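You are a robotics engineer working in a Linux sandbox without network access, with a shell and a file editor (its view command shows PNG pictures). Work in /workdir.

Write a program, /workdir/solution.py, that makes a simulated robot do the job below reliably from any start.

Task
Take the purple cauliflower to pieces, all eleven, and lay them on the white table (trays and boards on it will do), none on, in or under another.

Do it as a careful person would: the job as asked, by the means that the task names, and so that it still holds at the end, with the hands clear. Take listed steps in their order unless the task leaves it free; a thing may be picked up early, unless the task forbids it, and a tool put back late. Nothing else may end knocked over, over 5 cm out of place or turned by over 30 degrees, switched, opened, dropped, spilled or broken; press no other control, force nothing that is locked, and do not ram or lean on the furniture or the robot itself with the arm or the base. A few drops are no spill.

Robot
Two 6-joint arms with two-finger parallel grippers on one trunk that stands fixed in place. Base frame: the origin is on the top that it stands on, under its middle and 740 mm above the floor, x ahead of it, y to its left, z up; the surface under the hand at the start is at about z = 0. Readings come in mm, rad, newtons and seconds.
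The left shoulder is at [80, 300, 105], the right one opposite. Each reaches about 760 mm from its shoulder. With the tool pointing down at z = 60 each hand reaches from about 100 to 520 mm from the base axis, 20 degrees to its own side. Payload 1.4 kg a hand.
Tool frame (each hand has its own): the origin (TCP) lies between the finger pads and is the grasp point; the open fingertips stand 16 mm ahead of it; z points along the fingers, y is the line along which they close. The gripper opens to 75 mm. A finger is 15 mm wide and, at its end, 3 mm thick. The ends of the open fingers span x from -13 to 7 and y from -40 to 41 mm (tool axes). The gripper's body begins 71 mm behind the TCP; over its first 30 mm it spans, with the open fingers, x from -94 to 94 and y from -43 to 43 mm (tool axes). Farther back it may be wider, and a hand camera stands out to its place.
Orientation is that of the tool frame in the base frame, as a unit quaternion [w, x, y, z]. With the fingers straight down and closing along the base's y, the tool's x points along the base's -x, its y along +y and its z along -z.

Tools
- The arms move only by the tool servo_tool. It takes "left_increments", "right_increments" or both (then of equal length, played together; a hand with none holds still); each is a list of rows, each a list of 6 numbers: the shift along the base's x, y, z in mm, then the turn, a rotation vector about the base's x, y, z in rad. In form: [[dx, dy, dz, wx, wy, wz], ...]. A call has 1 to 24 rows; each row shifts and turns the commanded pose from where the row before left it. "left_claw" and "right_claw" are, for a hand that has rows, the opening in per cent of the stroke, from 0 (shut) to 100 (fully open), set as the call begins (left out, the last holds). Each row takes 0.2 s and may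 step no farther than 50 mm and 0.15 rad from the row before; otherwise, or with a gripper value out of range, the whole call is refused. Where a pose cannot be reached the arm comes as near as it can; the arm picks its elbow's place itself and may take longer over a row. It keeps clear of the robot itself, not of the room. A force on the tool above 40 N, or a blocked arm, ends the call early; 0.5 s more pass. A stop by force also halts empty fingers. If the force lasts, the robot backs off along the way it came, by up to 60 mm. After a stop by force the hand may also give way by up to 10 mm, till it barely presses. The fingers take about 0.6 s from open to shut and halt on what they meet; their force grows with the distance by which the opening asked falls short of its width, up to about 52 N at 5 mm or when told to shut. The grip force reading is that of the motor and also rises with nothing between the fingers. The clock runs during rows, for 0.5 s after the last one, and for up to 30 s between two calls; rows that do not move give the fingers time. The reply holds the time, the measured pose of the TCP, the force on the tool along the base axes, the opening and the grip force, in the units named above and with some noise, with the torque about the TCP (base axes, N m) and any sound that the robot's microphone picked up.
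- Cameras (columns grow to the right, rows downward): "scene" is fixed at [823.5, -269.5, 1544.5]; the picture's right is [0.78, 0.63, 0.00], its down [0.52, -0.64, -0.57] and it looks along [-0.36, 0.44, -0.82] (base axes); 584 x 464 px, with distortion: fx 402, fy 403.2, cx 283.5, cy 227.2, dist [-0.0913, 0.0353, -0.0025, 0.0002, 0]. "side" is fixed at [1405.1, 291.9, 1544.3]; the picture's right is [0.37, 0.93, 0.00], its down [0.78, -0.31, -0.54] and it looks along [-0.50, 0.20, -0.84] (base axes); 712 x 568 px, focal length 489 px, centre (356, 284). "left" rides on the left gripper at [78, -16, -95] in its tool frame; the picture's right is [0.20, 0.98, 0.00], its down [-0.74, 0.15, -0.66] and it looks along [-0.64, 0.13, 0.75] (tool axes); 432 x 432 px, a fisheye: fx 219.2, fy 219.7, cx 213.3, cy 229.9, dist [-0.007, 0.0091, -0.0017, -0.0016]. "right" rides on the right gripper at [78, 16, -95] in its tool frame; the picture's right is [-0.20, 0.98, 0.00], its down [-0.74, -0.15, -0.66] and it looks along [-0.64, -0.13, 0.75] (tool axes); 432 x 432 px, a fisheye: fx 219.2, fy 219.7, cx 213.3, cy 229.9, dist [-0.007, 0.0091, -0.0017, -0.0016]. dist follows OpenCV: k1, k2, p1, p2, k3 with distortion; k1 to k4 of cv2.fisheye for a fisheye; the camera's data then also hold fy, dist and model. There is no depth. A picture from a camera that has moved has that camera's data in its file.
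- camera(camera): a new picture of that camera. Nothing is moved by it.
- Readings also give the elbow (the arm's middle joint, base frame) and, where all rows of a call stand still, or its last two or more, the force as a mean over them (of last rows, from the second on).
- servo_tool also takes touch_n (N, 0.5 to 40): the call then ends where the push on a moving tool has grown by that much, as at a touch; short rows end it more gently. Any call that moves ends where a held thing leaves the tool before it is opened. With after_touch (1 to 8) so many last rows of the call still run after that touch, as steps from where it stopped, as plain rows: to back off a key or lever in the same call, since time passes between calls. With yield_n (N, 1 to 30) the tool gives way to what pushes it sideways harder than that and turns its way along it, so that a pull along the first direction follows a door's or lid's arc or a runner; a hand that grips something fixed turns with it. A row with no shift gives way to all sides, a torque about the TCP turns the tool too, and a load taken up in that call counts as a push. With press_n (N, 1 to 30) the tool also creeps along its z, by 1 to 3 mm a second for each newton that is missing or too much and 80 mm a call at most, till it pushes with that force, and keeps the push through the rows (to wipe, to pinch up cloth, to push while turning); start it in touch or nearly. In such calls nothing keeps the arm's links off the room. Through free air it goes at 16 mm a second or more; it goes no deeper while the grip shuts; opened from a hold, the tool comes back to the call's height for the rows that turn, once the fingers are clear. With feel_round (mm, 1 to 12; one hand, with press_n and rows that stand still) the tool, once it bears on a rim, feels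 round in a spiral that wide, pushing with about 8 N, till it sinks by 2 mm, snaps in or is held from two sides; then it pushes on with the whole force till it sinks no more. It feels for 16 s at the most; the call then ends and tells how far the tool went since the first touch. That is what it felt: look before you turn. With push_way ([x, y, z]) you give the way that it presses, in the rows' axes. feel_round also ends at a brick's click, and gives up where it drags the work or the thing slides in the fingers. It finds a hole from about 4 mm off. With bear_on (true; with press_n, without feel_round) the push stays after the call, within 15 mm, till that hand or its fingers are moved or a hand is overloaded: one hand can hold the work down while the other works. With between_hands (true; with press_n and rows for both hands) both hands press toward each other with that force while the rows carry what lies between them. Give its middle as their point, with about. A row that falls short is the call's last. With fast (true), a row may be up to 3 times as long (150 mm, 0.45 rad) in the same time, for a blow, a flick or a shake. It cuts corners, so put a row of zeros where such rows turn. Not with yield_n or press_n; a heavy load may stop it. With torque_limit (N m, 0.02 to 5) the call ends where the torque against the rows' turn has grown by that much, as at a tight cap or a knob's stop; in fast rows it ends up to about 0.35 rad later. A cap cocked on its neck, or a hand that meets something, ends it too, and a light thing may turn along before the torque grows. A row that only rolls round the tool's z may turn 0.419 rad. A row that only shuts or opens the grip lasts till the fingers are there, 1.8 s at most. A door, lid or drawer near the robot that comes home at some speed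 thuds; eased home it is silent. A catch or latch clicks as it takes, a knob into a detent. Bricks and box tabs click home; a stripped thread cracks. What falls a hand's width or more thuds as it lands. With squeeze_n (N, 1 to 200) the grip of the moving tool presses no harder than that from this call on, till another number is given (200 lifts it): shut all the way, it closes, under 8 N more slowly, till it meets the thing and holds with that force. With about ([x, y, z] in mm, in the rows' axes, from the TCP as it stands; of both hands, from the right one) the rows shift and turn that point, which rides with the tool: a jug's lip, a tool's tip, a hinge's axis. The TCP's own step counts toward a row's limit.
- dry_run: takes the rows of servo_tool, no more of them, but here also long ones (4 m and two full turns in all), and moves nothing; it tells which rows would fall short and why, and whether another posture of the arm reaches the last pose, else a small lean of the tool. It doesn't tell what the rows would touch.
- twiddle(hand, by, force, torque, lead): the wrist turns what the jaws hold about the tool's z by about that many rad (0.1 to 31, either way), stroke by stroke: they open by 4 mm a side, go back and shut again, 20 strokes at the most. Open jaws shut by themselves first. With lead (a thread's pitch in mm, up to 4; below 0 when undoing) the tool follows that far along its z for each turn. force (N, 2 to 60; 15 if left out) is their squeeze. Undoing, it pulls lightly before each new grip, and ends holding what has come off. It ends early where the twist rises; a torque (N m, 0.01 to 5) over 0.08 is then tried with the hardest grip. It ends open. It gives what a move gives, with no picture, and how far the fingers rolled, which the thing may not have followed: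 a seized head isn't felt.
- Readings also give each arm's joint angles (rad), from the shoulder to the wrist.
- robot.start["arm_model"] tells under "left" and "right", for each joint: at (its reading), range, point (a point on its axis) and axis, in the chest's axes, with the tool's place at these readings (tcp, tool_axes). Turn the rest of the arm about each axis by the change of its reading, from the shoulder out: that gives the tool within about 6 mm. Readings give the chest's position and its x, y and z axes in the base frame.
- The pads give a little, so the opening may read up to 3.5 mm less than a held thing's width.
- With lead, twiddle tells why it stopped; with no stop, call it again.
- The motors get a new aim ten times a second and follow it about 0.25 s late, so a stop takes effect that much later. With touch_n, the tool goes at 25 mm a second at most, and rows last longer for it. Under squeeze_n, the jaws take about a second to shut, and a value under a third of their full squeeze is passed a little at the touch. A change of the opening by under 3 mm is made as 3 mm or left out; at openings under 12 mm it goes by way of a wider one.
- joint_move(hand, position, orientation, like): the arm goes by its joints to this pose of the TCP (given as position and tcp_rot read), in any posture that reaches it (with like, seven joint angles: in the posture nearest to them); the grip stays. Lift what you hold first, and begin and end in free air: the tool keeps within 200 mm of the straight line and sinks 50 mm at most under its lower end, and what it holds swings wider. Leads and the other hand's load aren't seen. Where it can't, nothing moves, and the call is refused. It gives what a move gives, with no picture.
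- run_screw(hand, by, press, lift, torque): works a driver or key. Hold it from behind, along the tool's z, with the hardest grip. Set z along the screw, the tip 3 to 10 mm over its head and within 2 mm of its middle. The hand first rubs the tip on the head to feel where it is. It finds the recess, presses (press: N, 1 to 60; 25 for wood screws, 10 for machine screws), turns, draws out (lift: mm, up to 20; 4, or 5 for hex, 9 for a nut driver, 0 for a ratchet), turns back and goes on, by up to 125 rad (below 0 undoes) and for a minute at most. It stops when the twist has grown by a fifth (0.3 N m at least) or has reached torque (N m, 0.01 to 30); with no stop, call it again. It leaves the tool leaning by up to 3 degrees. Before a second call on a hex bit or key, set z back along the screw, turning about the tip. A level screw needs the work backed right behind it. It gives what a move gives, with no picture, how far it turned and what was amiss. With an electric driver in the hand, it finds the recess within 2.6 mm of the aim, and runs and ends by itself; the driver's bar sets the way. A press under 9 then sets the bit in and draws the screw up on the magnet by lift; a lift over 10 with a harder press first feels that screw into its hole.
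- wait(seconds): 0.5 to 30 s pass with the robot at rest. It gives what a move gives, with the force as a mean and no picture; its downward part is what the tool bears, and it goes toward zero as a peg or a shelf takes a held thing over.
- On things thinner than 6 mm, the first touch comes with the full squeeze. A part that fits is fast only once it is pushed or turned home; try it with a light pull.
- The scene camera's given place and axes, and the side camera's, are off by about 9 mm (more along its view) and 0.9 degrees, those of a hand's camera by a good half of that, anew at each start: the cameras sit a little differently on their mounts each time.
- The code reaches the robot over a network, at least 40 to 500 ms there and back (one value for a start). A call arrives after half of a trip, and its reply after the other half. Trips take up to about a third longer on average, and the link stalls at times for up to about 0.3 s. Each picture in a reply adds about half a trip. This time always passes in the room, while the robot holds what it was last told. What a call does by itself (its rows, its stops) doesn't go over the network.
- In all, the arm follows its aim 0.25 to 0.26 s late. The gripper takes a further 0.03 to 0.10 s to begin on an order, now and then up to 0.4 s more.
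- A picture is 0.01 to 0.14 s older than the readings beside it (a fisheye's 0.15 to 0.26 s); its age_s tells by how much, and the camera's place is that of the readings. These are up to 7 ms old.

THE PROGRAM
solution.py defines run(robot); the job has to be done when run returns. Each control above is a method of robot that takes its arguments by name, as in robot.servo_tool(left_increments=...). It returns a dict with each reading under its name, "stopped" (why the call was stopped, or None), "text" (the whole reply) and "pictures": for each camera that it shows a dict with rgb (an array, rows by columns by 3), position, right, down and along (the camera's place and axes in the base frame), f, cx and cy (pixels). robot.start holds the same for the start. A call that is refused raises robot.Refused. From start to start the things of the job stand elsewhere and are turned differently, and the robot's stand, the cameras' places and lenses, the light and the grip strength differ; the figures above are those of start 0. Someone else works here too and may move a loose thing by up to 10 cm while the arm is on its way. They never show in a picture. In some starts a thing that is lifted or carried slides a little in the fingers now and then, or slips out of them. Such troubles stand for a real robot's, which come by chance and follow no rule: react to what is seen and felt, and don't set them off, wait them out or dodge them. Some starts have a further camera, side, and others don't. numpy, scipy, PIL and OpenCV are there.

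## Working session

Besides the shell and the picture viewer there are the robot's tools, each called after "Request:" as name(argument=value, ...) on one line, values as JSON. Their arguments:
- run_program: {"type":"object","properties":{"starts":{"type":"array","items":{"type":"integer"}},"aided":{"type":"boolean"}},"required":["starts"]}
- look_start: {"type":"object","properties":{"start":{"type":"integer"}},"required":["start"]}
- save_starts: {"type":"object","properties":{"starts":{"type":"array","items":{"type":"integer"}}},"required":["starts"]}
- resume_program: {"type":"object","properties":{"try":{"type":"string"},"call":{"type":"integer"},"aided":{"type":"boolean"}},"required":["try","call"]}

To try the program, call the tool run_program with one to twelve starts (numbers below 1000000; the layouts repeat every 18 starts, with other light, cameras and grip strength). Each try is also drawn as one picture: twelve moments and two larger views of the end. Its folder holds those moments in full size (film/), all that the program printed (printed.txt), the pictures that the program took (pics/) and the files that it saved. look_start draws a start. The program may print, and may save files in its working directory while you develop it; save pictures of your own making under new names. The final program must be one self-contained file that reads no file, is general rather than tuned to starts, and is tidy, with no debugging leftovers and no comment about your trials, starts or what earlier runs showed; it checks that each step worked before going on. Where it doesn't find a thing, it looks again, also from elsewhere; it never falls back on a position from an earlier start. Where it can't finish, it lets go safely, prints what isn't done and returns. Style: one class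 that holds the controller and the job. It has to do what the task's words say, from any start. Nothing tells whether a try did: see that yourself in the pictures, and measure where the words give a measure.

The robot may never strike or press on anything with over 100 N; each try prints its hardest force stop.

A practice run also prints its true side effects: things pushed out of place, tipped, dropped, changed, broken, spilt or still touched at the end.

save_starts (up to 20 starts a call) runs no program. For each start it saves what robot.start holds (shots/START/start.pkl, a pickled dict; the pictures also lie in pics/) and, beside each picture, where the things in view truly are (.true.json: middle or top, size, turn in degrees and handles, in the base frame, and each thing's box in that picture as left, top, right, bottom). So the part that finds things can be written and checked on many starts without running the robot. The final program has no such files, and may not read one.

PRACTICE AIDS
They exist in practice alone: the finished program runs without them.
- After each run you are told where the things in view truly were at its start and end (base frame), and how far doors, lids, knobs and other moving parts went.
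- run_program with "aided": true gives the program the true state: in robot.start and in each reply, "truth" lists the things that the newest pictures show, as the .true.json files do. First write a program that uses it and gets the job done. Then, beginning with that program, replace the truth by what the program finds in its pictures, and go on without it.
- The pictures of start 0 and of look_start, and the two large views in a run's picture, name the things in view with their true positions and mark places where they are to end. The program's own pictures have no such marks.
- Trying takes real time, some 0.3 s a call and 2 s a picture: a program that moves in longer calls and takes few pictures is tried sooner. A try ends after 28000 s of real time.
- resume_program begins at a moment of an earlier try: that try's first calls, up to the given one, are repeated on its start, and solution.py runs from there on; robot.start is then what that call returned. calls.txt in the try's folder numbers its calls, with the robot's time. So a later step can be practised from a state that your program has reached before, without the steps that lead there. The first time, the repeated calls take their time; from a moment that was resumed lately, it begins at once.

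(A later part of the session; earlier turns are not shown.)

```bash
cd /workdir; cat src/job.py
```

```text
    # -- finding things on the table

    def patches(self, hand):
        """The place and the size of each purple thing that a hand sees lying on the table, the largest first."""
        view, camera = self.picture(hand)
        eye, found = camera[:3, 3], []
        loads = [apply(self.tool(each), self.load[each]) for each in HANDS if len(self.load[each])]
        for blob in blobs(view, 25):
            spot = at_height(view, camera, blob.mean(0), 30)
            carried = any(norm(np.cross(points - eye, unit(spot - eye)), axis=1).min() < 35 for points in loads)
            if not carried and 40 < spot[0] < 760 and abs(spot[1]) < 440 and norm(spot - eye) < 3 * (eye[2] - 30):
                found.append((spot, len(blob) * (norm(spot - eye) / view.focal[0]) ** 2))
        return sorted(found, key=lambda item: -item[1])

    def look_down(self, hand, target):
        """Takes an empty hand over a point of the table. Returns the patches that it sees."""
        self.travel(hand, self.eye_pose(hand, np.array([*target, 0.0]), 330), **{hand + '_claw': 100})
        return self.patches(hand)

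    def room_at(self, spots):
        """How far places on the table are from the nearest loose piece."""
        return cdist(np.atleast_2d(spots)[:, :2], self.laid + [[-999, 0]]).min(1)

    def room_by_head(self, spots):
        """How far places on the table are from the middle of the head, if that lies there."""
        middle = apply(self.head['left'], [20, -37, 0])[:2] if self.head and not self.carrier else [-999, 0]
        return norm(np.atleast_2d(spots)[:, :2] - middle, axis=1)

    def identify(self, hand, spot, side):
        """Looks closely at a purple thing. True if it is the head, whose pose is then noted."""
        self.travel(hand, self.eye_pose(hand, spot, 215, side))
        view, camera = self.picture(hand)
        near = [blob for blob in blobs(view, 150) if norm(at_height(view, camera, blob.mean(0), spot[2]) - spot) < 130]
        if not near:
            return False
        board = find_board(view, camera, spot) if 'D' in self.parts else None
        if board is not None:
            self.tray = board
            if (np.abs(apply(inv(board), at_height(view, camera, near[0].mean(0), 55))) - BOARD)[:2].max() > -30:
                board = None
        rests = [pose(BOARD * Z)] if board is not None else resting_poses(self.parts)
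        T, B, score = recognise(view, camera, near[0], self.parts, rests, board)
        if score < 0.5:
            return False
        self.head = dict.fromkeys(HANDS, camera @ T)
        if B is not None:
            self.board = dict.fromkeys(HANDS, camera @ B)
        self.calibrate(hand)
        return True

    def compare(self, hand):
        """Has the other hand look at the head that one hand has just seen."""
        other, earlier = OTHER[hand], self.sighting(hand)
        self.park(hand)
        spot = apply(self.head[other], [20, -30, 35])
        self.travel(other, self.eye_pose(other, spot, 215))
        if self.follow(other, (20, 0.12), count=True):
            self.calibrate(other, earlier)
        self.tray = self.board.get(other, self.tray)

    def search(self):
        """Looks over the table, from more and more places, until the head is recognised."""
        for target, side in (((300, 0), 0), ((450, 130), 0.7), ((450, -130), -0.7), ((230, 150), -0.7), ((230, -150), 0.7)):
            hand = HANDS[target[1] < 0]
            self.park(OTHER[hand])
            found = [spot for spot, size in self.look_down(hand, target) if size > 2600 or self.room_at(spot) > 60]
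            for spot in found[:2]:
                if norm(spot - self.arm[hand].points[0]) > 580:
                    self.park(hand)
                    hand = OTHER[hand]
                if self.identify(hand, spot, side):
                    return None if self.pairs else self.compare(hand)
        raise Trouble('the head is not to be found')

    # -- taking hold

    def awkward(self, hand, head, grip, play=0.0):
        """How hard it is for an arm to come to a grip on a head that lies on the table, and to rock the tool there."""
        T = head @ grip.pose
        poses = [back(T, 60), pose(45 * Z) @ T] + [T @ about(TIP, [tilt * grip.side, rock, 0])
                                                   for tilt in (0, -play) for rock in (-play, play)]
        angles, margin = posture(self.arm[hand], np.array(poses))
        points = apply(np.array(poses[:3]), hand_points(grip.gap, self.nominal[hand][:3, 3]))
        top = min(apply(head, SHAPE.bodies[name].points)[:, 2].min() for name in self.parts)
        fingers = np.arange(points.shape[1]) < len(finger_points(0))
        room = min(points[:, fingers, 2].min() - top + 14, points[:, ~fingers, 2].min() - top, elbow_room(points).min(),
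                   elbow_room(forward(self.arm[hand], angles)[1][:, 2:]).min() - 30)
        return grip.fault + (max(0, 0.2 - margin.min()) / 0.06) ** 2 + (max(0, 14 - room) / 2) ** 2

    def choose(self, head, grips, play=0.0):
        """The cost, the hand and the grip that suit a lying head best."""
        return min(((self.awkward(hand, head, grip, play) + self.random.uniform(0, 0.1 + 0.5 * self.failures[grip.name]), hand, grip)
                    for hand in HANDS for grip in grips), key=lambda choice: choice[0])

    def approach(self, hand, grip, short=10):
        """Brings open fingers to just short of a grip on the head, looking on the way."""
        expected = self.head[hand] @ grip.pose
        self.travel(hand, self.nearest(hand, back(expected, (70 if self.carrier else 50) + short)), **{hand + '_claw': grip.gap / 0.75})
        face = grip.name == CORE
        if not self.follow(hand, (16, 0.1), face, count=True):
            raise Trouble('the head is not where it was')
        surprise = np.array(apart(expected, self.head[hand] @ grip.pose))
        self.calibrate(hand)
        if grip.name not in self.parts + STEM or (surprise > [55, 0.35]).any():
            raise Trouble('the head is not as it was')
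        for distance in (25 + short, short):
            self.settle(hand, self.head[hand] @ back(grip.pose, distance), 1.0, 2)
            self.follow(hand, (4, 0.04), face)
        self.settle(hand, self.head[hand] @ back(grip.pose, short), 0.7, 3)

    def brace(self, hands):
        """Notes how hands that have the head stand before they are loaded."""
        self.stance = {hand: SimpleNamespace(tool=self.tool(hand), head=self.head[hand], sag=self.sag(hand)) for hand in hands}

    def exert(self, worker, force, point, tools=None):
        """Has a hand exert a force at a point, both in the head's frame, and the other one, if it holds, bear it."""
        paths = {}
        for hand, stance in self.stance.items():
            poses = tools if tools and hand == worker else [stance.tool]
            push = stance.head[:3, :3] @ force * (1 if hand == worker else -1)
            aims = [self.loaded(hand, T, push, apply(inv(T) @ stance.head, point), stance.sag) for T in poses]
            paths[hand] = [between(self.aim[hand], aims[0], 0.5)] + aims
        return self.play(paths, 2)

    def work_in(self, hand, grip, force, rock=0.0, tilt=0.0):
        """Pushes the finger that stands in a seam deeper, rocking it in the seam's plane and tilted against the floret."""
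        stance, tip = self.stance[hand], TIP + grip.side * Y * (self.gap(hand) / 2 + 1.5)
        point = apply(inv(self.head[hand]) @ self.tool(hand), tip)
        axes = (stance.head @ grip.pose)[:3, :3] @ rot(tilt * grip.side * X)
        turns = [axes @ rot(rock * share * Y) for share in [0] + [1, 0, -1, 0] * 2 * (rock > 0)]
        way = grip.pose[:3, 2] if self.carrier else unit(grip.pose[:3, 2] * [0.4, 0.8, 1])
        self.exert(hand, force * way, point, [pose(apply(stance.head, point) - R @ tip, R) for R in turns])

    def touch(self, hand, grip):
        """Shuts a hand lightly on the head."""
        self.approach(hand, grip, 24 if grip.name == CORE else 10)
        self.brace([hand] + [self.carrier] * bool(self.carrier))
        self.line(hand, self.offset(hand, self.head[hand] @ grip.pose), 4)
        if grip.push and self.carrier:
            self.work_in(hand, grip, 5)
        elif grip.push:
            for _ in range(4):
                before = self.tool(hand)
                self.line(hand, back(self.aim[hand], -3.5), 4)
                if (inv(before) @ self.tool(hand))[2, 3] < 1.5:
                    break
        else:
            self.settle(hand, self.head[hand] @ grip.pose, 1.5, 2)
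        self.jaws(hand, 0, 8, squeeze_n=7)
        if self.gap(hand) < 12:
            raise Trouble('the fingers met nothing')

    def take(self, hand, grip):
        """Shuts a hand firmly on a floret or on the core."""
        self.touch(hand, grip)
        if grip.push > 5:
            self.work_in(hand, grip, grip.push, rock=0.14)
        self.jaws(hand, 0, 4, squeeze_n=17)
        if grip.push:
            self.work_in(hand, grip, 0)
        self.jaws(hand, 0, 6, squeeze_n=26 if grip.name in FLORETS else 52)
        if self.gap(hand) < (GRIPS[grip.name][-1] - self.failures[grip.name] if grip.push else 12):
            raise Trouble('the grip is too shallow')

    def let_go(self, hand):
        """Opens a hand and draws it back."""
        self.jaws(hand, self.gap(hand) + 22, 4)
        self.load[hand] = np.empty((0, 3))
        self.line(hand, back(self.aim[hand], 55), 12)

    def points_on(self, hand, name):
        """Points on a part of the head, in a tool's frame."""
        return apply(inv(self.tool(hand)) @ self.head[hand], SHAPE.bodies[CORE if name == STEM else name].points)

    def raise_up(self, hand, name):
        """Lifts what a hand has taken of the lying head. True if the whole head came along, False if one floret did."""
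        lying, board, parts, points = dict(self.head), self.board, self.parts, self.points_on(hand, name)
        self.carry(hand, name)
        self.line(hand, pose(45 * Z) @ self.aim[hand], 7)
        rise = self.head[hand][2, 3] - lying[hand][2, 3]
        if self.gap(hand) > 10:
            seen = self.follow(hand, (8, 0.1), guesses=[lying[hand]])
            came = apply(self.head[hand], root_of(name))[2] - apply(lying[hand], root_of(name))[2] > rise / 2
            if name == STEM or (came if seen else name != 'D'):
                return True
        self.carry(None)
        self.head, self.board = lying, board
        if self.gap(hand) <= 10:
            raise Trouble('the fingers slid off')
        self.parts, self.load[hand] = parts.replace(name, ''), points
        return False

    # -- the first floret, which is pried off as the head lies

    def turn_head(self):
        """Drags the head round to where an arm can pry at it better."""
        grips, choices = grips_on('D', self.parts, (0, -0.2, 0.2, -0.4, 0.4, -0.6, 0.6, -0.8, 0.8)), []
        middle = apply(self.head['left'], [20, -37, 0])
        centre = self.tray[:3, 3] if self.board else middle
        shift = (centre + np.clip([300, 0, 0] - centre, -28, 28) - middle) * [1, 1, 0]
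        for angle in np.radians([*range(-120, 0, 20), *range(20, 121, 20)]):
            motions = [pose(share * shift) @ about(middle, share * angle * Z) for share in np.linspace(0, 1, 11)]
            after = min(self.choose(motions[-1] @ self.head['left'], grips[:6], 0.2)[0], 30)
            for hand, grip in itertools.product(HANDS, grips):
                during = max(self.awkward(hand, M @ self.head[hand], grip) for M in motions[::5]) - 0.7 * grip.fault
                choices.append((during + after + abs(angle), hand, grip, motions))
        _, hand, grip, motions = min(choices, key=lambda choice: choice[0])
        self.park(OTHER[hand])
        self.touch(hand, grip)
        self.work_in(hand, grip, 2)
        self.play({hand: [M @ self.aim[hand] for M in motions]}, 2)
        self.let_go(hand)
        self.head = dict.fromkeys(HANDS, motions[-1] @ self.head[hand])
        if not self.follow(hand, (12, 0.15)):
            raise Trouble('the head is not where it should be')

    def pry_off(self):
        """Wedges a finger in beside the topmost floret until that comes loose, and lays it down."""
        cost, hand, grip = self.choose(self.head['left'], grips_on('D', self.parts)[:6], 0.2)
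        if cost > 3 + 2 * self.failures['D']:
            self.failures['D'] += 1
            return self.turn_head()
        self.park(OTHER[hand])
        self.touch(hand, grip)
        self.work_in(hand, grip, grip.push, rock=0.16)
        pops, start = self.pops, inv(self.tool(hand)) @ self.head[hand]
        for force, tilt in ((12, 0.05), (12, 0.1), (13, 0.15), (14, 0.2), (16, 0.2), (18, 0.25), (20, 0.25)):
            self.work_in(hand, grip, force, rock=0.18, tilt=tilt)
            if self.pops == pops and force > 13 and self.gap(hand) > 12:
                self.work_in(hand, grip, 3, tilt=tilt)
                self.jaws(hand, self.gap(hand) + 8, 4)
                self.jaws(hand, 0, 5, squeeze_n=7)
            if self.pops > pops or self.gap(hand) < 12:
                break
        if self.pops == pops:
            raise Trouble('the topmost floret does not come loose')
        slid = apply(self.tool(hand) @ start, grip.tip) - apply(self.head[hand], grip.tip + 7 * Y)
        self.head = dict.fromkeys(HANDS, pose(slid * [1, 1, 0]) @ self.head[hand])
        self.exert(hand, 0 * Z, grip.tip, [self.tool(hand)])
        self.jaws(hand, 0, 6, squeeze_n=14)
        if not self.raise_up(hand, 'D'):
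            return self.lay(hand)
        self.line(hand, pose(-45 * Z) @ self.aim[hand], 7)
        self.carry(None)
        raise Trouble('the topmost floret is still fast')

    # -- the other florets, which one hand pulls off while the other holds the core

    def plan(self, holder, holds, grips, pull):
        """Chooses the head's pose, the hold and the other hand's grip for a pull. Returns these."""
        worker, faults = OTHER[holder], np.zeros((len(holds), len(grips)))
        for i, j in np.ndindex(faults.shape):
            held = apply(holds[i].pose, hand_points(45, self.nominal[holder][:3, 3]))
            working = hand_points(grips[j].gap, self.nominal[worker][:3, 3])
            room = min(cdist(apply(back(grips[j].pose, way), working), held).min() for way in (-grips[j].push, 15, 40))
            faults[i, j] = grips[j].fault + (max(0, 16 - room) / 4) ** 2 + self.random.uniform(0, self.failures[grips[j].name])
        poses = [np.array([grip.pose for grip in choice]) for choice in (holds, grips)]
        T, picks, _ = stage([self.arm[holder], self.arm[worker]], poses, faults, root_of(grips[0].name), pull, self.random,
                            (int(self.carrier == worker), self.angles(self.carrier)))
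        return T, holds[picks[0]], grips[picks[1]]

    def present_grip(self, hand, name):
        """The grip that a hand has on the head now."""
        return SimpleNamespace(pose=inv(self.head[hand]) @ self.tool(hand), name=name, gap=self.gap(hand), push=0, fault=0)

    def bring(self, T):
        """Takes the head to a pose in the air."""
        hand = self.carrier
        goal = self.nearest(hand, T @ inv(self.head[hand]) @ self.tool(hand))
        if self.clearance(hand, posture(self.arm[hand], goal)[0], self.others(hand)) < 15:
            self.park(OTHER[hand])
        self.travel(hand, goal)
        self.settle(hand, goal, 3, 2)

    def pick_up(self, name):
        """Lifts the head by the floret that is next, or else by its stem."""
        grips = stem_grips(self.parts) + [grip for grip in grips_on(name, self.parts) if grip.push]
        cost, hand, grip = self.choose(self.head['left'], grips)
        if cost > 40:
            raise Trouble('the head is out of reach')
        self.park(OTHER[hand])
        self.take(hand, grip)
        if not self.raise_up(hand, grip.name):
            self.lay(hand)

    def hand_over(self, name):
        """Has the free hand take the core, and the other one pull off the floret that it has, or let the stem go."""
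        worker, holder, held = self.carrier, OTHER[self.carrier], self.held
        T, hold, _ = self.plan(holder, core_grips(name), [self.present_grip(worker, held)], 31 * (held != STEM))
        self.bring(T)
        self.take(holder, hold)
        self.secure(holder, hold)
        if held == STEM:
            self.let_go(worker)
        else:
            self.pull_off(worker, held)

    def holds_well(self, hand, hold):
        """Whether a hand is seen and felt to have the core as it should."""
        seen = self.follow(hand, (5, 0.12), face=True)
        off = inv(hold.pose) @ inv(self.head[hand]) @ self.tool(hand)
        return seen and 35 < self.gap(hand) < 39 and (np.abs(np.r_[apply(off, TIP) - TIP, rotvec(off)]) < [5, 9, 3.5, 0.17, 0.2, 0.14]).all()

    def secure(self, hand, hold):
        """Renews the hold on the core until it is sound; the other hand has the head meanwhile."""
        for _ in range(2):
            if self.holds_well(hand, hold):
                break
            self.jaws(hand, 50, 4)
            for _ in range(2):
                self.follow(hand, (4, 0.08), face=True)
                self.settle(hand, self.head[hand] @ hold.pose, 1.5, 2)
            self.jaws(hand, 0, 7, squeeze_n=10)
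            self.jaws(hand, 0, 5, squeeze_n=52)
        if not 31 < self.gap(hand) < 42:
            raise Trouble('the hold on the core is not sound')
        self.carry(hand, CORE)

    def pick_off(self, name):
        """Takes a floret off the head that is held by its core."""
        holder, worker = self.carrier, OTHER[self.carrier]
        self.follow(holder, (5, 0.12), face=True)
        hold = min(core_grips(name), key=lambda hold: apart(self.head[holder] @ hold.pose, self.tool(holder))[1])
        T, _, grip = self.plan(holder, [hold], grips_on(name, self.parts), min(31 + 3 * self.failures[name], 37))
        self.bring(T)
        self.take(worker, grip)
        self.carry(worker, name)
        self.secure(holder, hold)
        self.pull_off(worker, name)

    def pull(self, worker, root):
        """Pulls the hands apart along the head's z, harder and harder. True if they have parted."""
        self.brace(HANDS)
        stance, pops = self.stance[worker], self.pops
        grip = inv(stance.head) @ stance.tool

        def parted():
            return norm(apply(inv(self.head[worker]) @ self.tool(worker) @ inv(grip), root) - root) > 40

        for force in (8, 14, 18, 21, 24, 27, 30, 33, 36, 39):
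            free = self.exert(worker, force * Z, root)
            if parted() or not free or self.pops > pops:
                break
        for force in (10, 14) if self.pops > pops and free else ():
            if not parted():
                turns = [stance.head @ about(root, 0.15 * way) @ grip for way in (Z, -Z, X, -X, Y, -Y, 0 * Z)]
                self.exert(worker, force * Z, root, turns)
        if parted():
            return True
        self.exert(worker, 0 * Z, root)
        return False

    def pull_off(self, worker, name):
        """Pulls off the floret that a hand has taken, and lays it down."""
        holder, pops = OTHER[worker], self.pops
        points, head = self.points_on(worker, name), inv(self.tool(worker)) @ self.head[worker]
        parted = self.pull(worker, root_of(name))
        if self.gap(worker) < 8:
            raise Trouble('the floret slipped out of the fingers')
        if self.gap(holder) < 15:
            self.head = dict.fromkeys(HANDS, self.tool(worker) @ head)
            self.carry(worker, name)
            if self.pops == pops or self.follow(worker, (8, 0.1)):
                raise Trouble('the core slipped out of the fingers')
            self.carry(None)
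            self.head = {}
        elif not parted:
            raise Trouble('the floret does not come off')
        self.parts, self.load[worker] = self.parts.replace(name, ''), points
        self.carry(self.carrier, self.held)
        self.lay(worker)

    # -- laying down

    def free_place(self, hand):
        """A pose of the tool in which what it holds rests on the table or the board, apart from all else."""
        arm, others, points = self.arm[hand], self.others(hand), self.load[hand]
        spots = self.random.uniform([150, -260], [590, 260], (2500, 2))
        edge = (np.abs(apply(inv(self.tray), np.c_[spots, np.zeros(len(spots))])) - BOARD)[:, :2].max(1)
        out = unit(np.c_[spots - arm.points[0][:2], np.zeros(len(spots))])
        lean = self.random.uniform(0.1, 0.6, (len(spots), 1))
        R = frame(np.sin(lean) * out - np.cos(lean) * Z, np.cross(out, Z) * self.random.choice([-1, 1], (len(spots), 1)))
        T = pose(np.c_[spots - (R @ points.mean(0))[:, :2], BOARD[2] * (edge < 0) - (points @ R[:, 2].T).min(0)], R)
        angles, margin = posture(arm, T)
        room = self.room_at(spots) - 25 * (np.ptp(points, axis=0).max() > 75)
        room = np.minimum(room, self.room_by_head(spots) - 70)
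        cost = ((np.maximum(0, 110 - room) / 15) ** 2 + (np.maximum(0, 45 - np.abs(edge)) / 20) ** 2 + (edge < 0)
                + (np.maximum(0, 0.25 - np.minimum(margin, posture(arm, pose(70 * Z) @ T)[1])) / 0.05) ** 2
                + room.clip(0, 200) / 100 + norm(spots - [450, 1.2 * arm.points[0][1]], axis=1) / 200
                + 0.2 * np.abs(angles - self.angles(hand))[:, 5] - lean[:, 0])
        for i in np.argsort(cost)[:400]:
            if min(self.clearance(hand, posture(arm, P)[0], others, floor=-99) for P in (T[i], pose(70 * Z) @ T[i])) > 25:
                return T[i]
        raise Trouble('no free place on the table')

    def lay(self, hand):
        """Lays what a hand holds on a free place."""
        for _ in range(3):
            place = self.free_place(hand)
            self.travel(hand, pose(70 * Z) @ place)
            strays = [spot[:2] for spot, _ in self.patches(hand) if self.room_at(spot) > 45 and self.room_by_head(spot) > 90]
            self.laid += strays
            if cdist(strays + [[-999, 0]], [apply(place, self.load[hand].mean(0))[:2]]).min() > 75:
                break
        self.settle(hand, pose(25 * Z) @ place, 3, 2)
        for _ in range(2):
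            if self.tool(hand)[2, 3] > place[2, 3] + 6:
                self.line(hand, self.offset(hand, pose(-6 * Z) @ place), 5, touch_n=6)
        self.laid.append(apply(self.tool(hand), self.load[hand].mean(0))[:2])
        self.jaws(hand, self.gap(hand) + 30, 4)
        self.load[hand] = np.empty((0, 3))
        self.line(hand, pose(30 * Z) @ back(self.aim[hand], 45), 15)

    # -- the job

    def recover(self):
        """After a step that failed, finds out what the hands still have and frees the empty ones."""
        if self.carrier and self.gap(self.carrier) < 8:
            self.carry(None)
        for hand in HANDS:
            if hand != self.carrier and (self.gap(hand) < 8 or not len(self.load[hand])) and self.gap(hand) < 73:
                self.let_go(hand)
                self.park(hand)
        if not self.carrier:
            self.head = {}

    def unload(self):
        """Has the hand that carries the head, or what is left of it, take it for a piece to lay down."""
        hand, points = self.carrier, self.load[self.carrier]
        self.park(OTHER[hand])
        self.carry(None)
        self.head, self.load[hand] = {}, points

    def step(self, name):
        """Does what is next on the way to having a part lie loose on the table."""
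        laden = [hand for hand in HANDS if hand != self.carrier and len(self.load[hand])]
        if laden:
            self.lay(laden[0])
        elif name == CORE:
            self.unload()
        elif not self.head:
            self.search()
        elif self.held == CORE:
            self.pick_off(name)
        elif self.carrier:
            self.hand_over(name)
        elif name == 'D':
            self.pry_off()
        else:
            self.pick_up(name)

    @staticmethod
    def attempt(action, *arguments):
        """Does something. False if it ran into trouble."""
        try:
            action(*arguments)
            return True
        except Trouble as trouble:
            print('Trouble:', trouble)
            return False

    def work(self):
        """Takes the florets off one by one, then lays the core down. One that fails again and again ends the job."""
        while self.failures[CORE] < TRIES:
            name = next((name for name in GRIPS if name in self.parts), CORE)
            name = name if self.failures[name] < TRIES else CORE
            if name == CORE and not any(map(len, self.load.values())):
                break
            if not self.attempt(self.step, name):
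                self.failures[name] += 1
                self.attempt(self.recover)
        for hand in HANDS:
            self.attempt(self.park, hand)
        if self.parts != CORE:
            print(f'Not done: {len(self.parts) - 1} florets are still on the core.')
```

```bash
cd /workdir; cat src/ctl.py src/run.py
```

```text
# ---------------------------------------------------------------- the controller and the job

TRIES = 8  # for each part


class Trouble(Exception):
    """A step did not work."""


class Cook:
    """Drives both arms and does the job."""

    def __init__(self, robot):
        self.robot = robot
        self.now = dict(robot.start)
        self.random = np.random.default_rng(0)
        chest = pose(self.now['chest position'], np.array(self.now['chest axes']).T)
        self.ideal = {hand: make_arm(self.now['arm_model'][hand], chest) for hand in HANDS}  # the arms as they are read
        self.arm = dict(self.ideal)  # and as they are thought to be
        self.pairs, self.levels = [], []
        self.told = {hand: self.reading(hand) for hand in HANDS}  # the commanded poses
        self.aim = dict(self.told)  # and where they truly lie
        self.nominal = {hand: inv(self.reading(hand)) @ make_view(self.now['pictures'][hand]).pose for hand in HANDS}
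        self.mount = dict(self.nominal)
        self.mounts = {hand: [] for hand in HANDS}
        for hand in HANDS:
            self.check_mount(hand, make_view(self.now['pictures'][hand]))
        self.parts = FLORETS + CORE
        self.head = {}  # the head's pose as each hand has seen it
        self.board = {}  # and that of the board's top
        self.tray = pose([0, 9999, 0])  # the board's top, as last seen
        self.laid = []  # places of loose pieces on the table
        self.carrier = None  # the hand that carries the head
        self.held = None  # and the part by which it does so
        self.stance = {}
        self.failures = dict.fromkeys(self.parts + STEM, 0)
        self.load = {hand: np.empty((0, 3)) for hand in HANDS}  # points on what a hand carries, in its frame
        self.pops = 0

    # -- readings

    def reading(self, hand):
        w, x, y, z = self.now[hand + '_tcp_rot']
        return pose(self.now[hand + '_position'], Rotation.from_quat([x, y, z, w]).as_matrix())

    def correction(self, hand, angles):
        """The motion that takes the tool from where it is read to where it is thought to be."""
        return forward(self.arm[hand], angles)[0] @ inv(forward(self.ideal[hand], angles)[0])

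    def tool(self, hand):
        return self.correction(hand, self.angles(hand)) @ self.reading(hand)

    def angles(self, hand):
        return np.array(self.now[hand + '_joint angles'])[JOINTS]

    def gap(self, hand):
        return self.now[hand + '_finger_gap']

    def force(self, hand):
        return np.array(self.now.get(hand + '_mean force', self.now[hand + '_contact_force']))

    def call(self, control, **arguments):
        try:
            reply = getattr(self.robot, control)(**arguments)
        except self.robot.Refused as refusal:
            raise Trouble(f'a call was refused: {refusal}') from refusal
        before = self.tool(self.carrier or HANDS[0])
        if control == 'servo_tool':
            self.now = {key: value for key, value in self.now.items() if 'mean' not in key}
        self.now.update(reply)
        if self.carrier:
            old = self.head[self.carrier]
            new = self.tool(self.carrier) @ inv(before) @ old
            self.head = {hand: shifted(new, old, T) for hand, T in self.head.items()}
        self.pops += reply['text'].count('pop')
        return reply

    # -- moving

    def as_read(self, hand, path):
        """The poses that an arm has to be told for its tool to go along a path."""
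        angles, told = self.angles(hand), []
        for T in path:
            found = inverse(self.arm[hand], T, angles, -0.5)
            angles = angles if found is None else found
            told.append(inv(self.correction(hand, angles)) @ T)
        return told

    def play(self, paths, rest=0, **options):
        """Takes hands through lists of poses, together. False if the move was stopped."""
        length = max(map(len, paths.values())) + rest
        told = {hand: [self.told[hand]] + self.as_read(hand, path + path[-1:] * (length - len(path)))
                for hand, path in paths.items()}
        rows = {hand: [] for hand in paths}
        for i in range(length):
            count = int(max(max(np.array(apart(*path[i:i + 2])) / [48, 0.145]) for path in told.values())) + 1
            for hand, path in told.items():
                A, B = path[i:i + 2]
                row = np.r_[B[:3, 3] - A[:3, 3], rotvec(B[:3, :3] @ A[:3, :3].T)] / count
                rows[hand] += [(row * (np.abs(row).max() > 0.002)).tolist()] * count
        for first in range(0, max(map(len, rows.values())), 24):
            chunk = {hand + '_increments': rows[hand][first:first + 24] for hand in paths}
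            if self.call('servo_tool', **chunk, **options)['stopped']:
                for hand in paths:
                    self.told[hand], self.aim[hand] = self.reading(hand), self.tool(hand)
                return False
        for hand in paths:
            self.told[hand], self.aim[hand] = told[hand][-1], paths[hand][-1]
        return True

    def line(self, hand, goal, step=20, rest=1, **options):
        distance, angle = apart(self.aim[hand], goal)
        count = int(max(distance / step, angle / 0.12)) + 1
        return self.play({hand: [between(self.aim[hand], goal, (i + 1) / count) for i in range(count)]}, rest, **options)

    def offset(self, hand, goal):
        """The aim that would bring the tool from where it is to a goal, the sag staying as it is."""
        return shifted(self.aim[hand], self.tool(hand), goal)

    def settle(self, hand, goal, within_mm=1.0, tries=4, **options):
        for _ in range(tries):
            distance, angle = apart(self.tool(hand), goal)
            if distance < within_mm and angle < 0.02:
                break
            self.line(hand, between(self.aim[hand], self.offset(hand, goal), 0.9), 8, **options)

    def sag(self, hand):
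        """How far each joint is from its aim."""
        aim, now = (inverse(self.arm[hand], T, self.angles(hand), 0) for T in (self.aim[hand], self.tool(hand)))
        return np.zeros(6) if aim is None or now is None else aim - now

    def loaded(self, hand, goal, force, point, sag):
        """The aim at which the tool, held back at a goal, pushes with a force at one of its points."""
        angles = inverse(self.arm[hand], goal, self.angles(hand), -0.3)
        if angles is None:
            raise Trouble('a pose is out of reach')
        T, points, axes = forward(self.arm[hand], angles)
        return forward(self.arm[hand], angles + sag + np.cross(axes, apply(T, point) - points) @ force / STIFFNESS)[0]

    def jaws(self, hand, gap, rows=4, **options):
        return self.play({hand: [self.aim[hand]] * rows}, **{hand + '_claw': float(np.clip(gap / 0.75, 0, 100))}, **options)

    def body(self, hand, angles, gap=75):
        """Points on a hand, and the middle line of its arm."""
        T, joints, _ = forward(self.arm[hand], angles)
        links = np.vstack([np.linspace(a, b, 6) for a, b in zip(joints[1:], joints[2:])])
        return apply(T, np.vstack([hand_points(gap, self.nominal[hand][:3, 3]), self.load[hand]])), links

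    def clearance(self, hand, angles, others, gap=75, floor=None):
        """The least room between an arm in a posture and the table, the robot itself and the head."""
        points, links = self.body(hand, angles, gap)
        shoulder = self.arm[hand].points[0]
        if floor is None:
            floor = 55 if self.head else 110
        room = [points[:, 2].min() - floor, links[6:, 2].min() - 58,
                elbow_room(points), elbow_room(links) - 35,
                norm(points - np.c_[np.tile(shoulder[:2], (len(points), 1)), points[:, 2].clip(0, 130)], axis=1).min() - 75,
                cdist(points, links[:8]).min() - 50, cdist(points, others[0]).min() - 35, cdist(links, others[1]).min() - 100,
                cdist(points, others[1]).min() - 60, cdist(links, others[0]).min() - 60]
        if self.head and self.carrier != hand:
            local = apply(inv(self.head[hand]), points)
            near = local[norm(local - HEART, axis=1) < 130]
            room += [distance_to(SHAPE.bodies[name], near).min(initial=99) - 10 for name in self.parts]
        return min(room)

    def others(self, hand):
        other = OTHER[hand]
        return self.body(other, self.angles(other), self.gap(other))

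    def solve(self, hand, goal):
        """Joint angles for a pose of the tool; None if it is out of reach."""
        arm = self.arm[hand]
        for seed in (self.angles(hand), arm.home, arm.home + 1.6 * np.eye(6)[5], arm.home - 1.6 * np.eye(6)[5]):
            angles = inverse(arm, goal, seed)
            if angles is not None:
                return angles
        return None

    def nearest(self, hand, goal):
        """A pose of the tool within reach that is near to a given one."""
        arm = self.arm[hand]
        if self.solve(hand, goal) is None and posture(arm, goal)[1] > -0.4:
            return forward(arm, posture(arm, goal)[0].clip(arm.limits[0] + 0.06, arm.limits[1] - 0.06))[0]
        return goal

    def travel(self, hand, goal, **options):
        """Takes a hand to a pose through free air, by its joints."""
        arm, others = self.arm[hand], self.others(hand)
        first = inverse(arm, self.aim[hand], self.angles(hand))
        first, last = self.angles(hand) if first is None else first, self.solve(hand, goal)
        if last is None:
            raise Trouble('a pose is out of reach')

        def steps(way, size):
            return np.vstack([np.linspace(a, b, int(np.abs(b - a).max() / size) + 2)[1:] for a, b in zip(way, way[1:])])

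        def room(angles):
            return self.clearance(hand, angles, others)

        def limited(angles):
            return np.clip(angles, arm.limits[0] + 0.03, arm.limits[1] - 0.03)

        def escape(angles):
            way = [angles]
            while len(way) < 9 and room(way[-1]) < 20:
                way.append(max(limited(way[-1] + 0.06 * unit(self.random.normal(size=(24, 6)))), key=room))
            return way

        for wanted in (15, 8, 0, -8):
            leaving, coming = escape(first), escape(last)[::-1]
            least = min(wanted, room(leaving[-1]) - 2, room(coming[0]) - 2)
            for attempt in range(200):
                vias = np.linspace(leaving[-1], coming[0], 3 + attempt % 2)[1:-1]
                vias += self.random.normal(0, min(0.1 + attempt / 100, 0.7), vias.shape) * (attempt > 0)
                way = steps([leaving[-1], *limited(vias), coming[0]], 0.075)
                if all(room(angles) > least for angles in self.random.permutation(way)):
                    way = [*leaving[1:], *way, *coming[1:]][:-1]
                    if not self.play({hand: [forward(arm, angles)[0] for angles in way] + [goal]}, 2, **options):
                        raise Trouble('the arm was stopped on its way')
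                    return
        raise Trouble('no free way')

    def park(self, hand):
        """Takes a hand up to its own side."""
        base = self.arm[hand].points[0]
        goal = pose([base[0] + 330, 1.05 * base[1], 250], frame([0.7, 0, -0.7], Y))
        if apart(self.aim[hand], goal)[0] > 1:
            self.travel(hand, goal, **{hand + '_claw': 100})

    def carry(self, hand, part=None):
        """Notes which hand now has the head, if any, and by which part."""
        if self.carrier:
            self.load[self.carrier] = np.empty((0, 3))
        self.carrier, self.held, self.board = hand, part, {}
        if hand:
            points = np.vstack([SHAPE.bodies[name].points for name in self.parts])
            self.load[hand] = apply(inv(self.tool(hand)) @ self.head[hand], convex(points).points)

    # -- seeing

    def check_mount(self, hand, view):
        """Notes how a hand's camera sits on it, going by the open fingers in its picture."""
        if self.gap(hand) > 70 and len(self.mounts[hand]) < 5:
            mount = true_mount(view, self.nominal[hand], self.gap(hand))
            if mount is not None:
                self.mounts[hand].append(mount)
                self.mount[hand] = min(self.mounts[hand][::-1], key=lambda a: sum(apart(a, b)[0] for b in self.mounts[hand]))

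    def picture(self, hand):
        """A new picture from a hand, and the pose of its camera."""
        view = make_view(self.call('camera', camera=hand)['pictures'][hand])
        self.check_mount(hand, view)
        return view, self.correction(hand, self.angles(hand)) @ view.pose @ inv(self.nominal[hand]) @ self.mount[hand]

    def sighting(self, hand):
        """Where the head is from a hand, and how that arm stands."""
        angles = self.angles(hand)
        return SimpleNamespace(hand=hand, angles=angles, head=inv(forward(self.arm[hand], angles)[0]) @ self.head[hand])

    def calibrate(self, hand, earlier=None):
        """Refines the arms' models by the head as a hand has just seen it, and as it was seen or is held by the other."""
        if self.carrier or earlier:
            self.pairs.append((self.sighting(hand), earlier or self.sighting(self.carrier)))
        if self.board:
            self.levels.append(self.sighting(hand))
        for each, errors in joint_errors(self.ideal, self.pairs, self.levels).items():
            before, angles = self.tool(each), inverse(self.arm[each], self.aim[each], self.angles(each), -0.5)
            self.arm[each] = SimpleNamespace(**{**vars(self.ideal[each]), 'home': self.ideal[each].home - errors})
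            self.aim[each] = self.correction(each, self.angles(each) if angles is None else angles) @ self.told[each]
            for poses in (self.head, self.board):
                if each in poses:
                    poses[each] = self.tool(each) @ inv(before) @ poses[each]
        self.share(hand)

    def share(self, hand):
        """Has both hands go by what one has seen of a head that lies on the table."""
        if not self.carrier:
            self.head = dict.fromkeys(HANDS, self.head[hand])
            self.board = dict.fromkeys(self.board, self.board.get(hand))

    def eye_pose(self, hand, target, distance, side=0.0):
        """A free pose from which a hand's camera looks down at a point."""
        others, choices = self.others(hand), []
        toward = unit((target - self.arm[hand].points[0]) * [1, 1, 0])
        for farther, swing, lean in itertools.product((0, 35, 70, 105), (0, 0.5, -0.5, 1, -1), (0.44, 0.18, 0.7, 0.95)):
            ahead = rot((side + swing) * Z) @ toward
            along = np.sin(lean) * ahead - np.cos(lean) * Z
            goal = pose(target - (distance + farther) * along, frame(along, ahead) @ rot(-0.3 * X)) @ inv(self.nominal[hand])
            angles = inverse(self.arm[hand], goal, self.arm[hand].home)
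            if angles is not None:
                choices.append((self.clearance(hand, angles, others), goal))
                if choices[-1][0] > 15:
                    return goal
        if not choices or max(room for room, _ in choices) < 5:
            raise Trouble('no place to look from')
        return max(choices, key=lambda choice: choice[0])[1]

    def follow(self, hand, slack, face=False, count=False, guesses=()):
        """Looks at the head where it is expected and notes where it is, and on request which florets it has.

        It goes by the cut face if told to or if that is what shows, else by the dome. False if it is not seen there."""
        view, camera = self.picture(hand)
        head, board, parts = self.head[hand], self.board.get(hand), self.parts
        starts = [inv(camera) @ H for H in (head, *guesses)]
        if face or unit(apply(inv(head), camera[:3, 3]) - [15, 0, 30])[1] > 0.55:
            T, score = max((track_face(view, T, parts, slack) for T in starts), key=lambda fit: fit[1])
            B = None
        else:
            if board is not None:
                P = inv(head) @ board
                board = inv(camera) @ head @ pose(P[:3, 3] * [1, 1, 0], rot(np.arctan2(P[1, 0], P[0, 0]) * Z))
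            if count:
                possible = FLORETS.replace('D', '') if self.carrier else FLORETS
                T, B, score, parts = recount(view, starts[0], board, parts, possible, slack)
            else:
                T, B, score = max((track(view, T, board, parts, slack) for T in starts), key=lambda fit: fit[2])
        if score > 0.42:
            self.head[hand], self.parts = camera @ T, parts
            if B is not None:
                self.board[hand] = camera @ B
            self.share(hand)
        return score > 0.42


def run(robot):
    Cook(robot).work()
```

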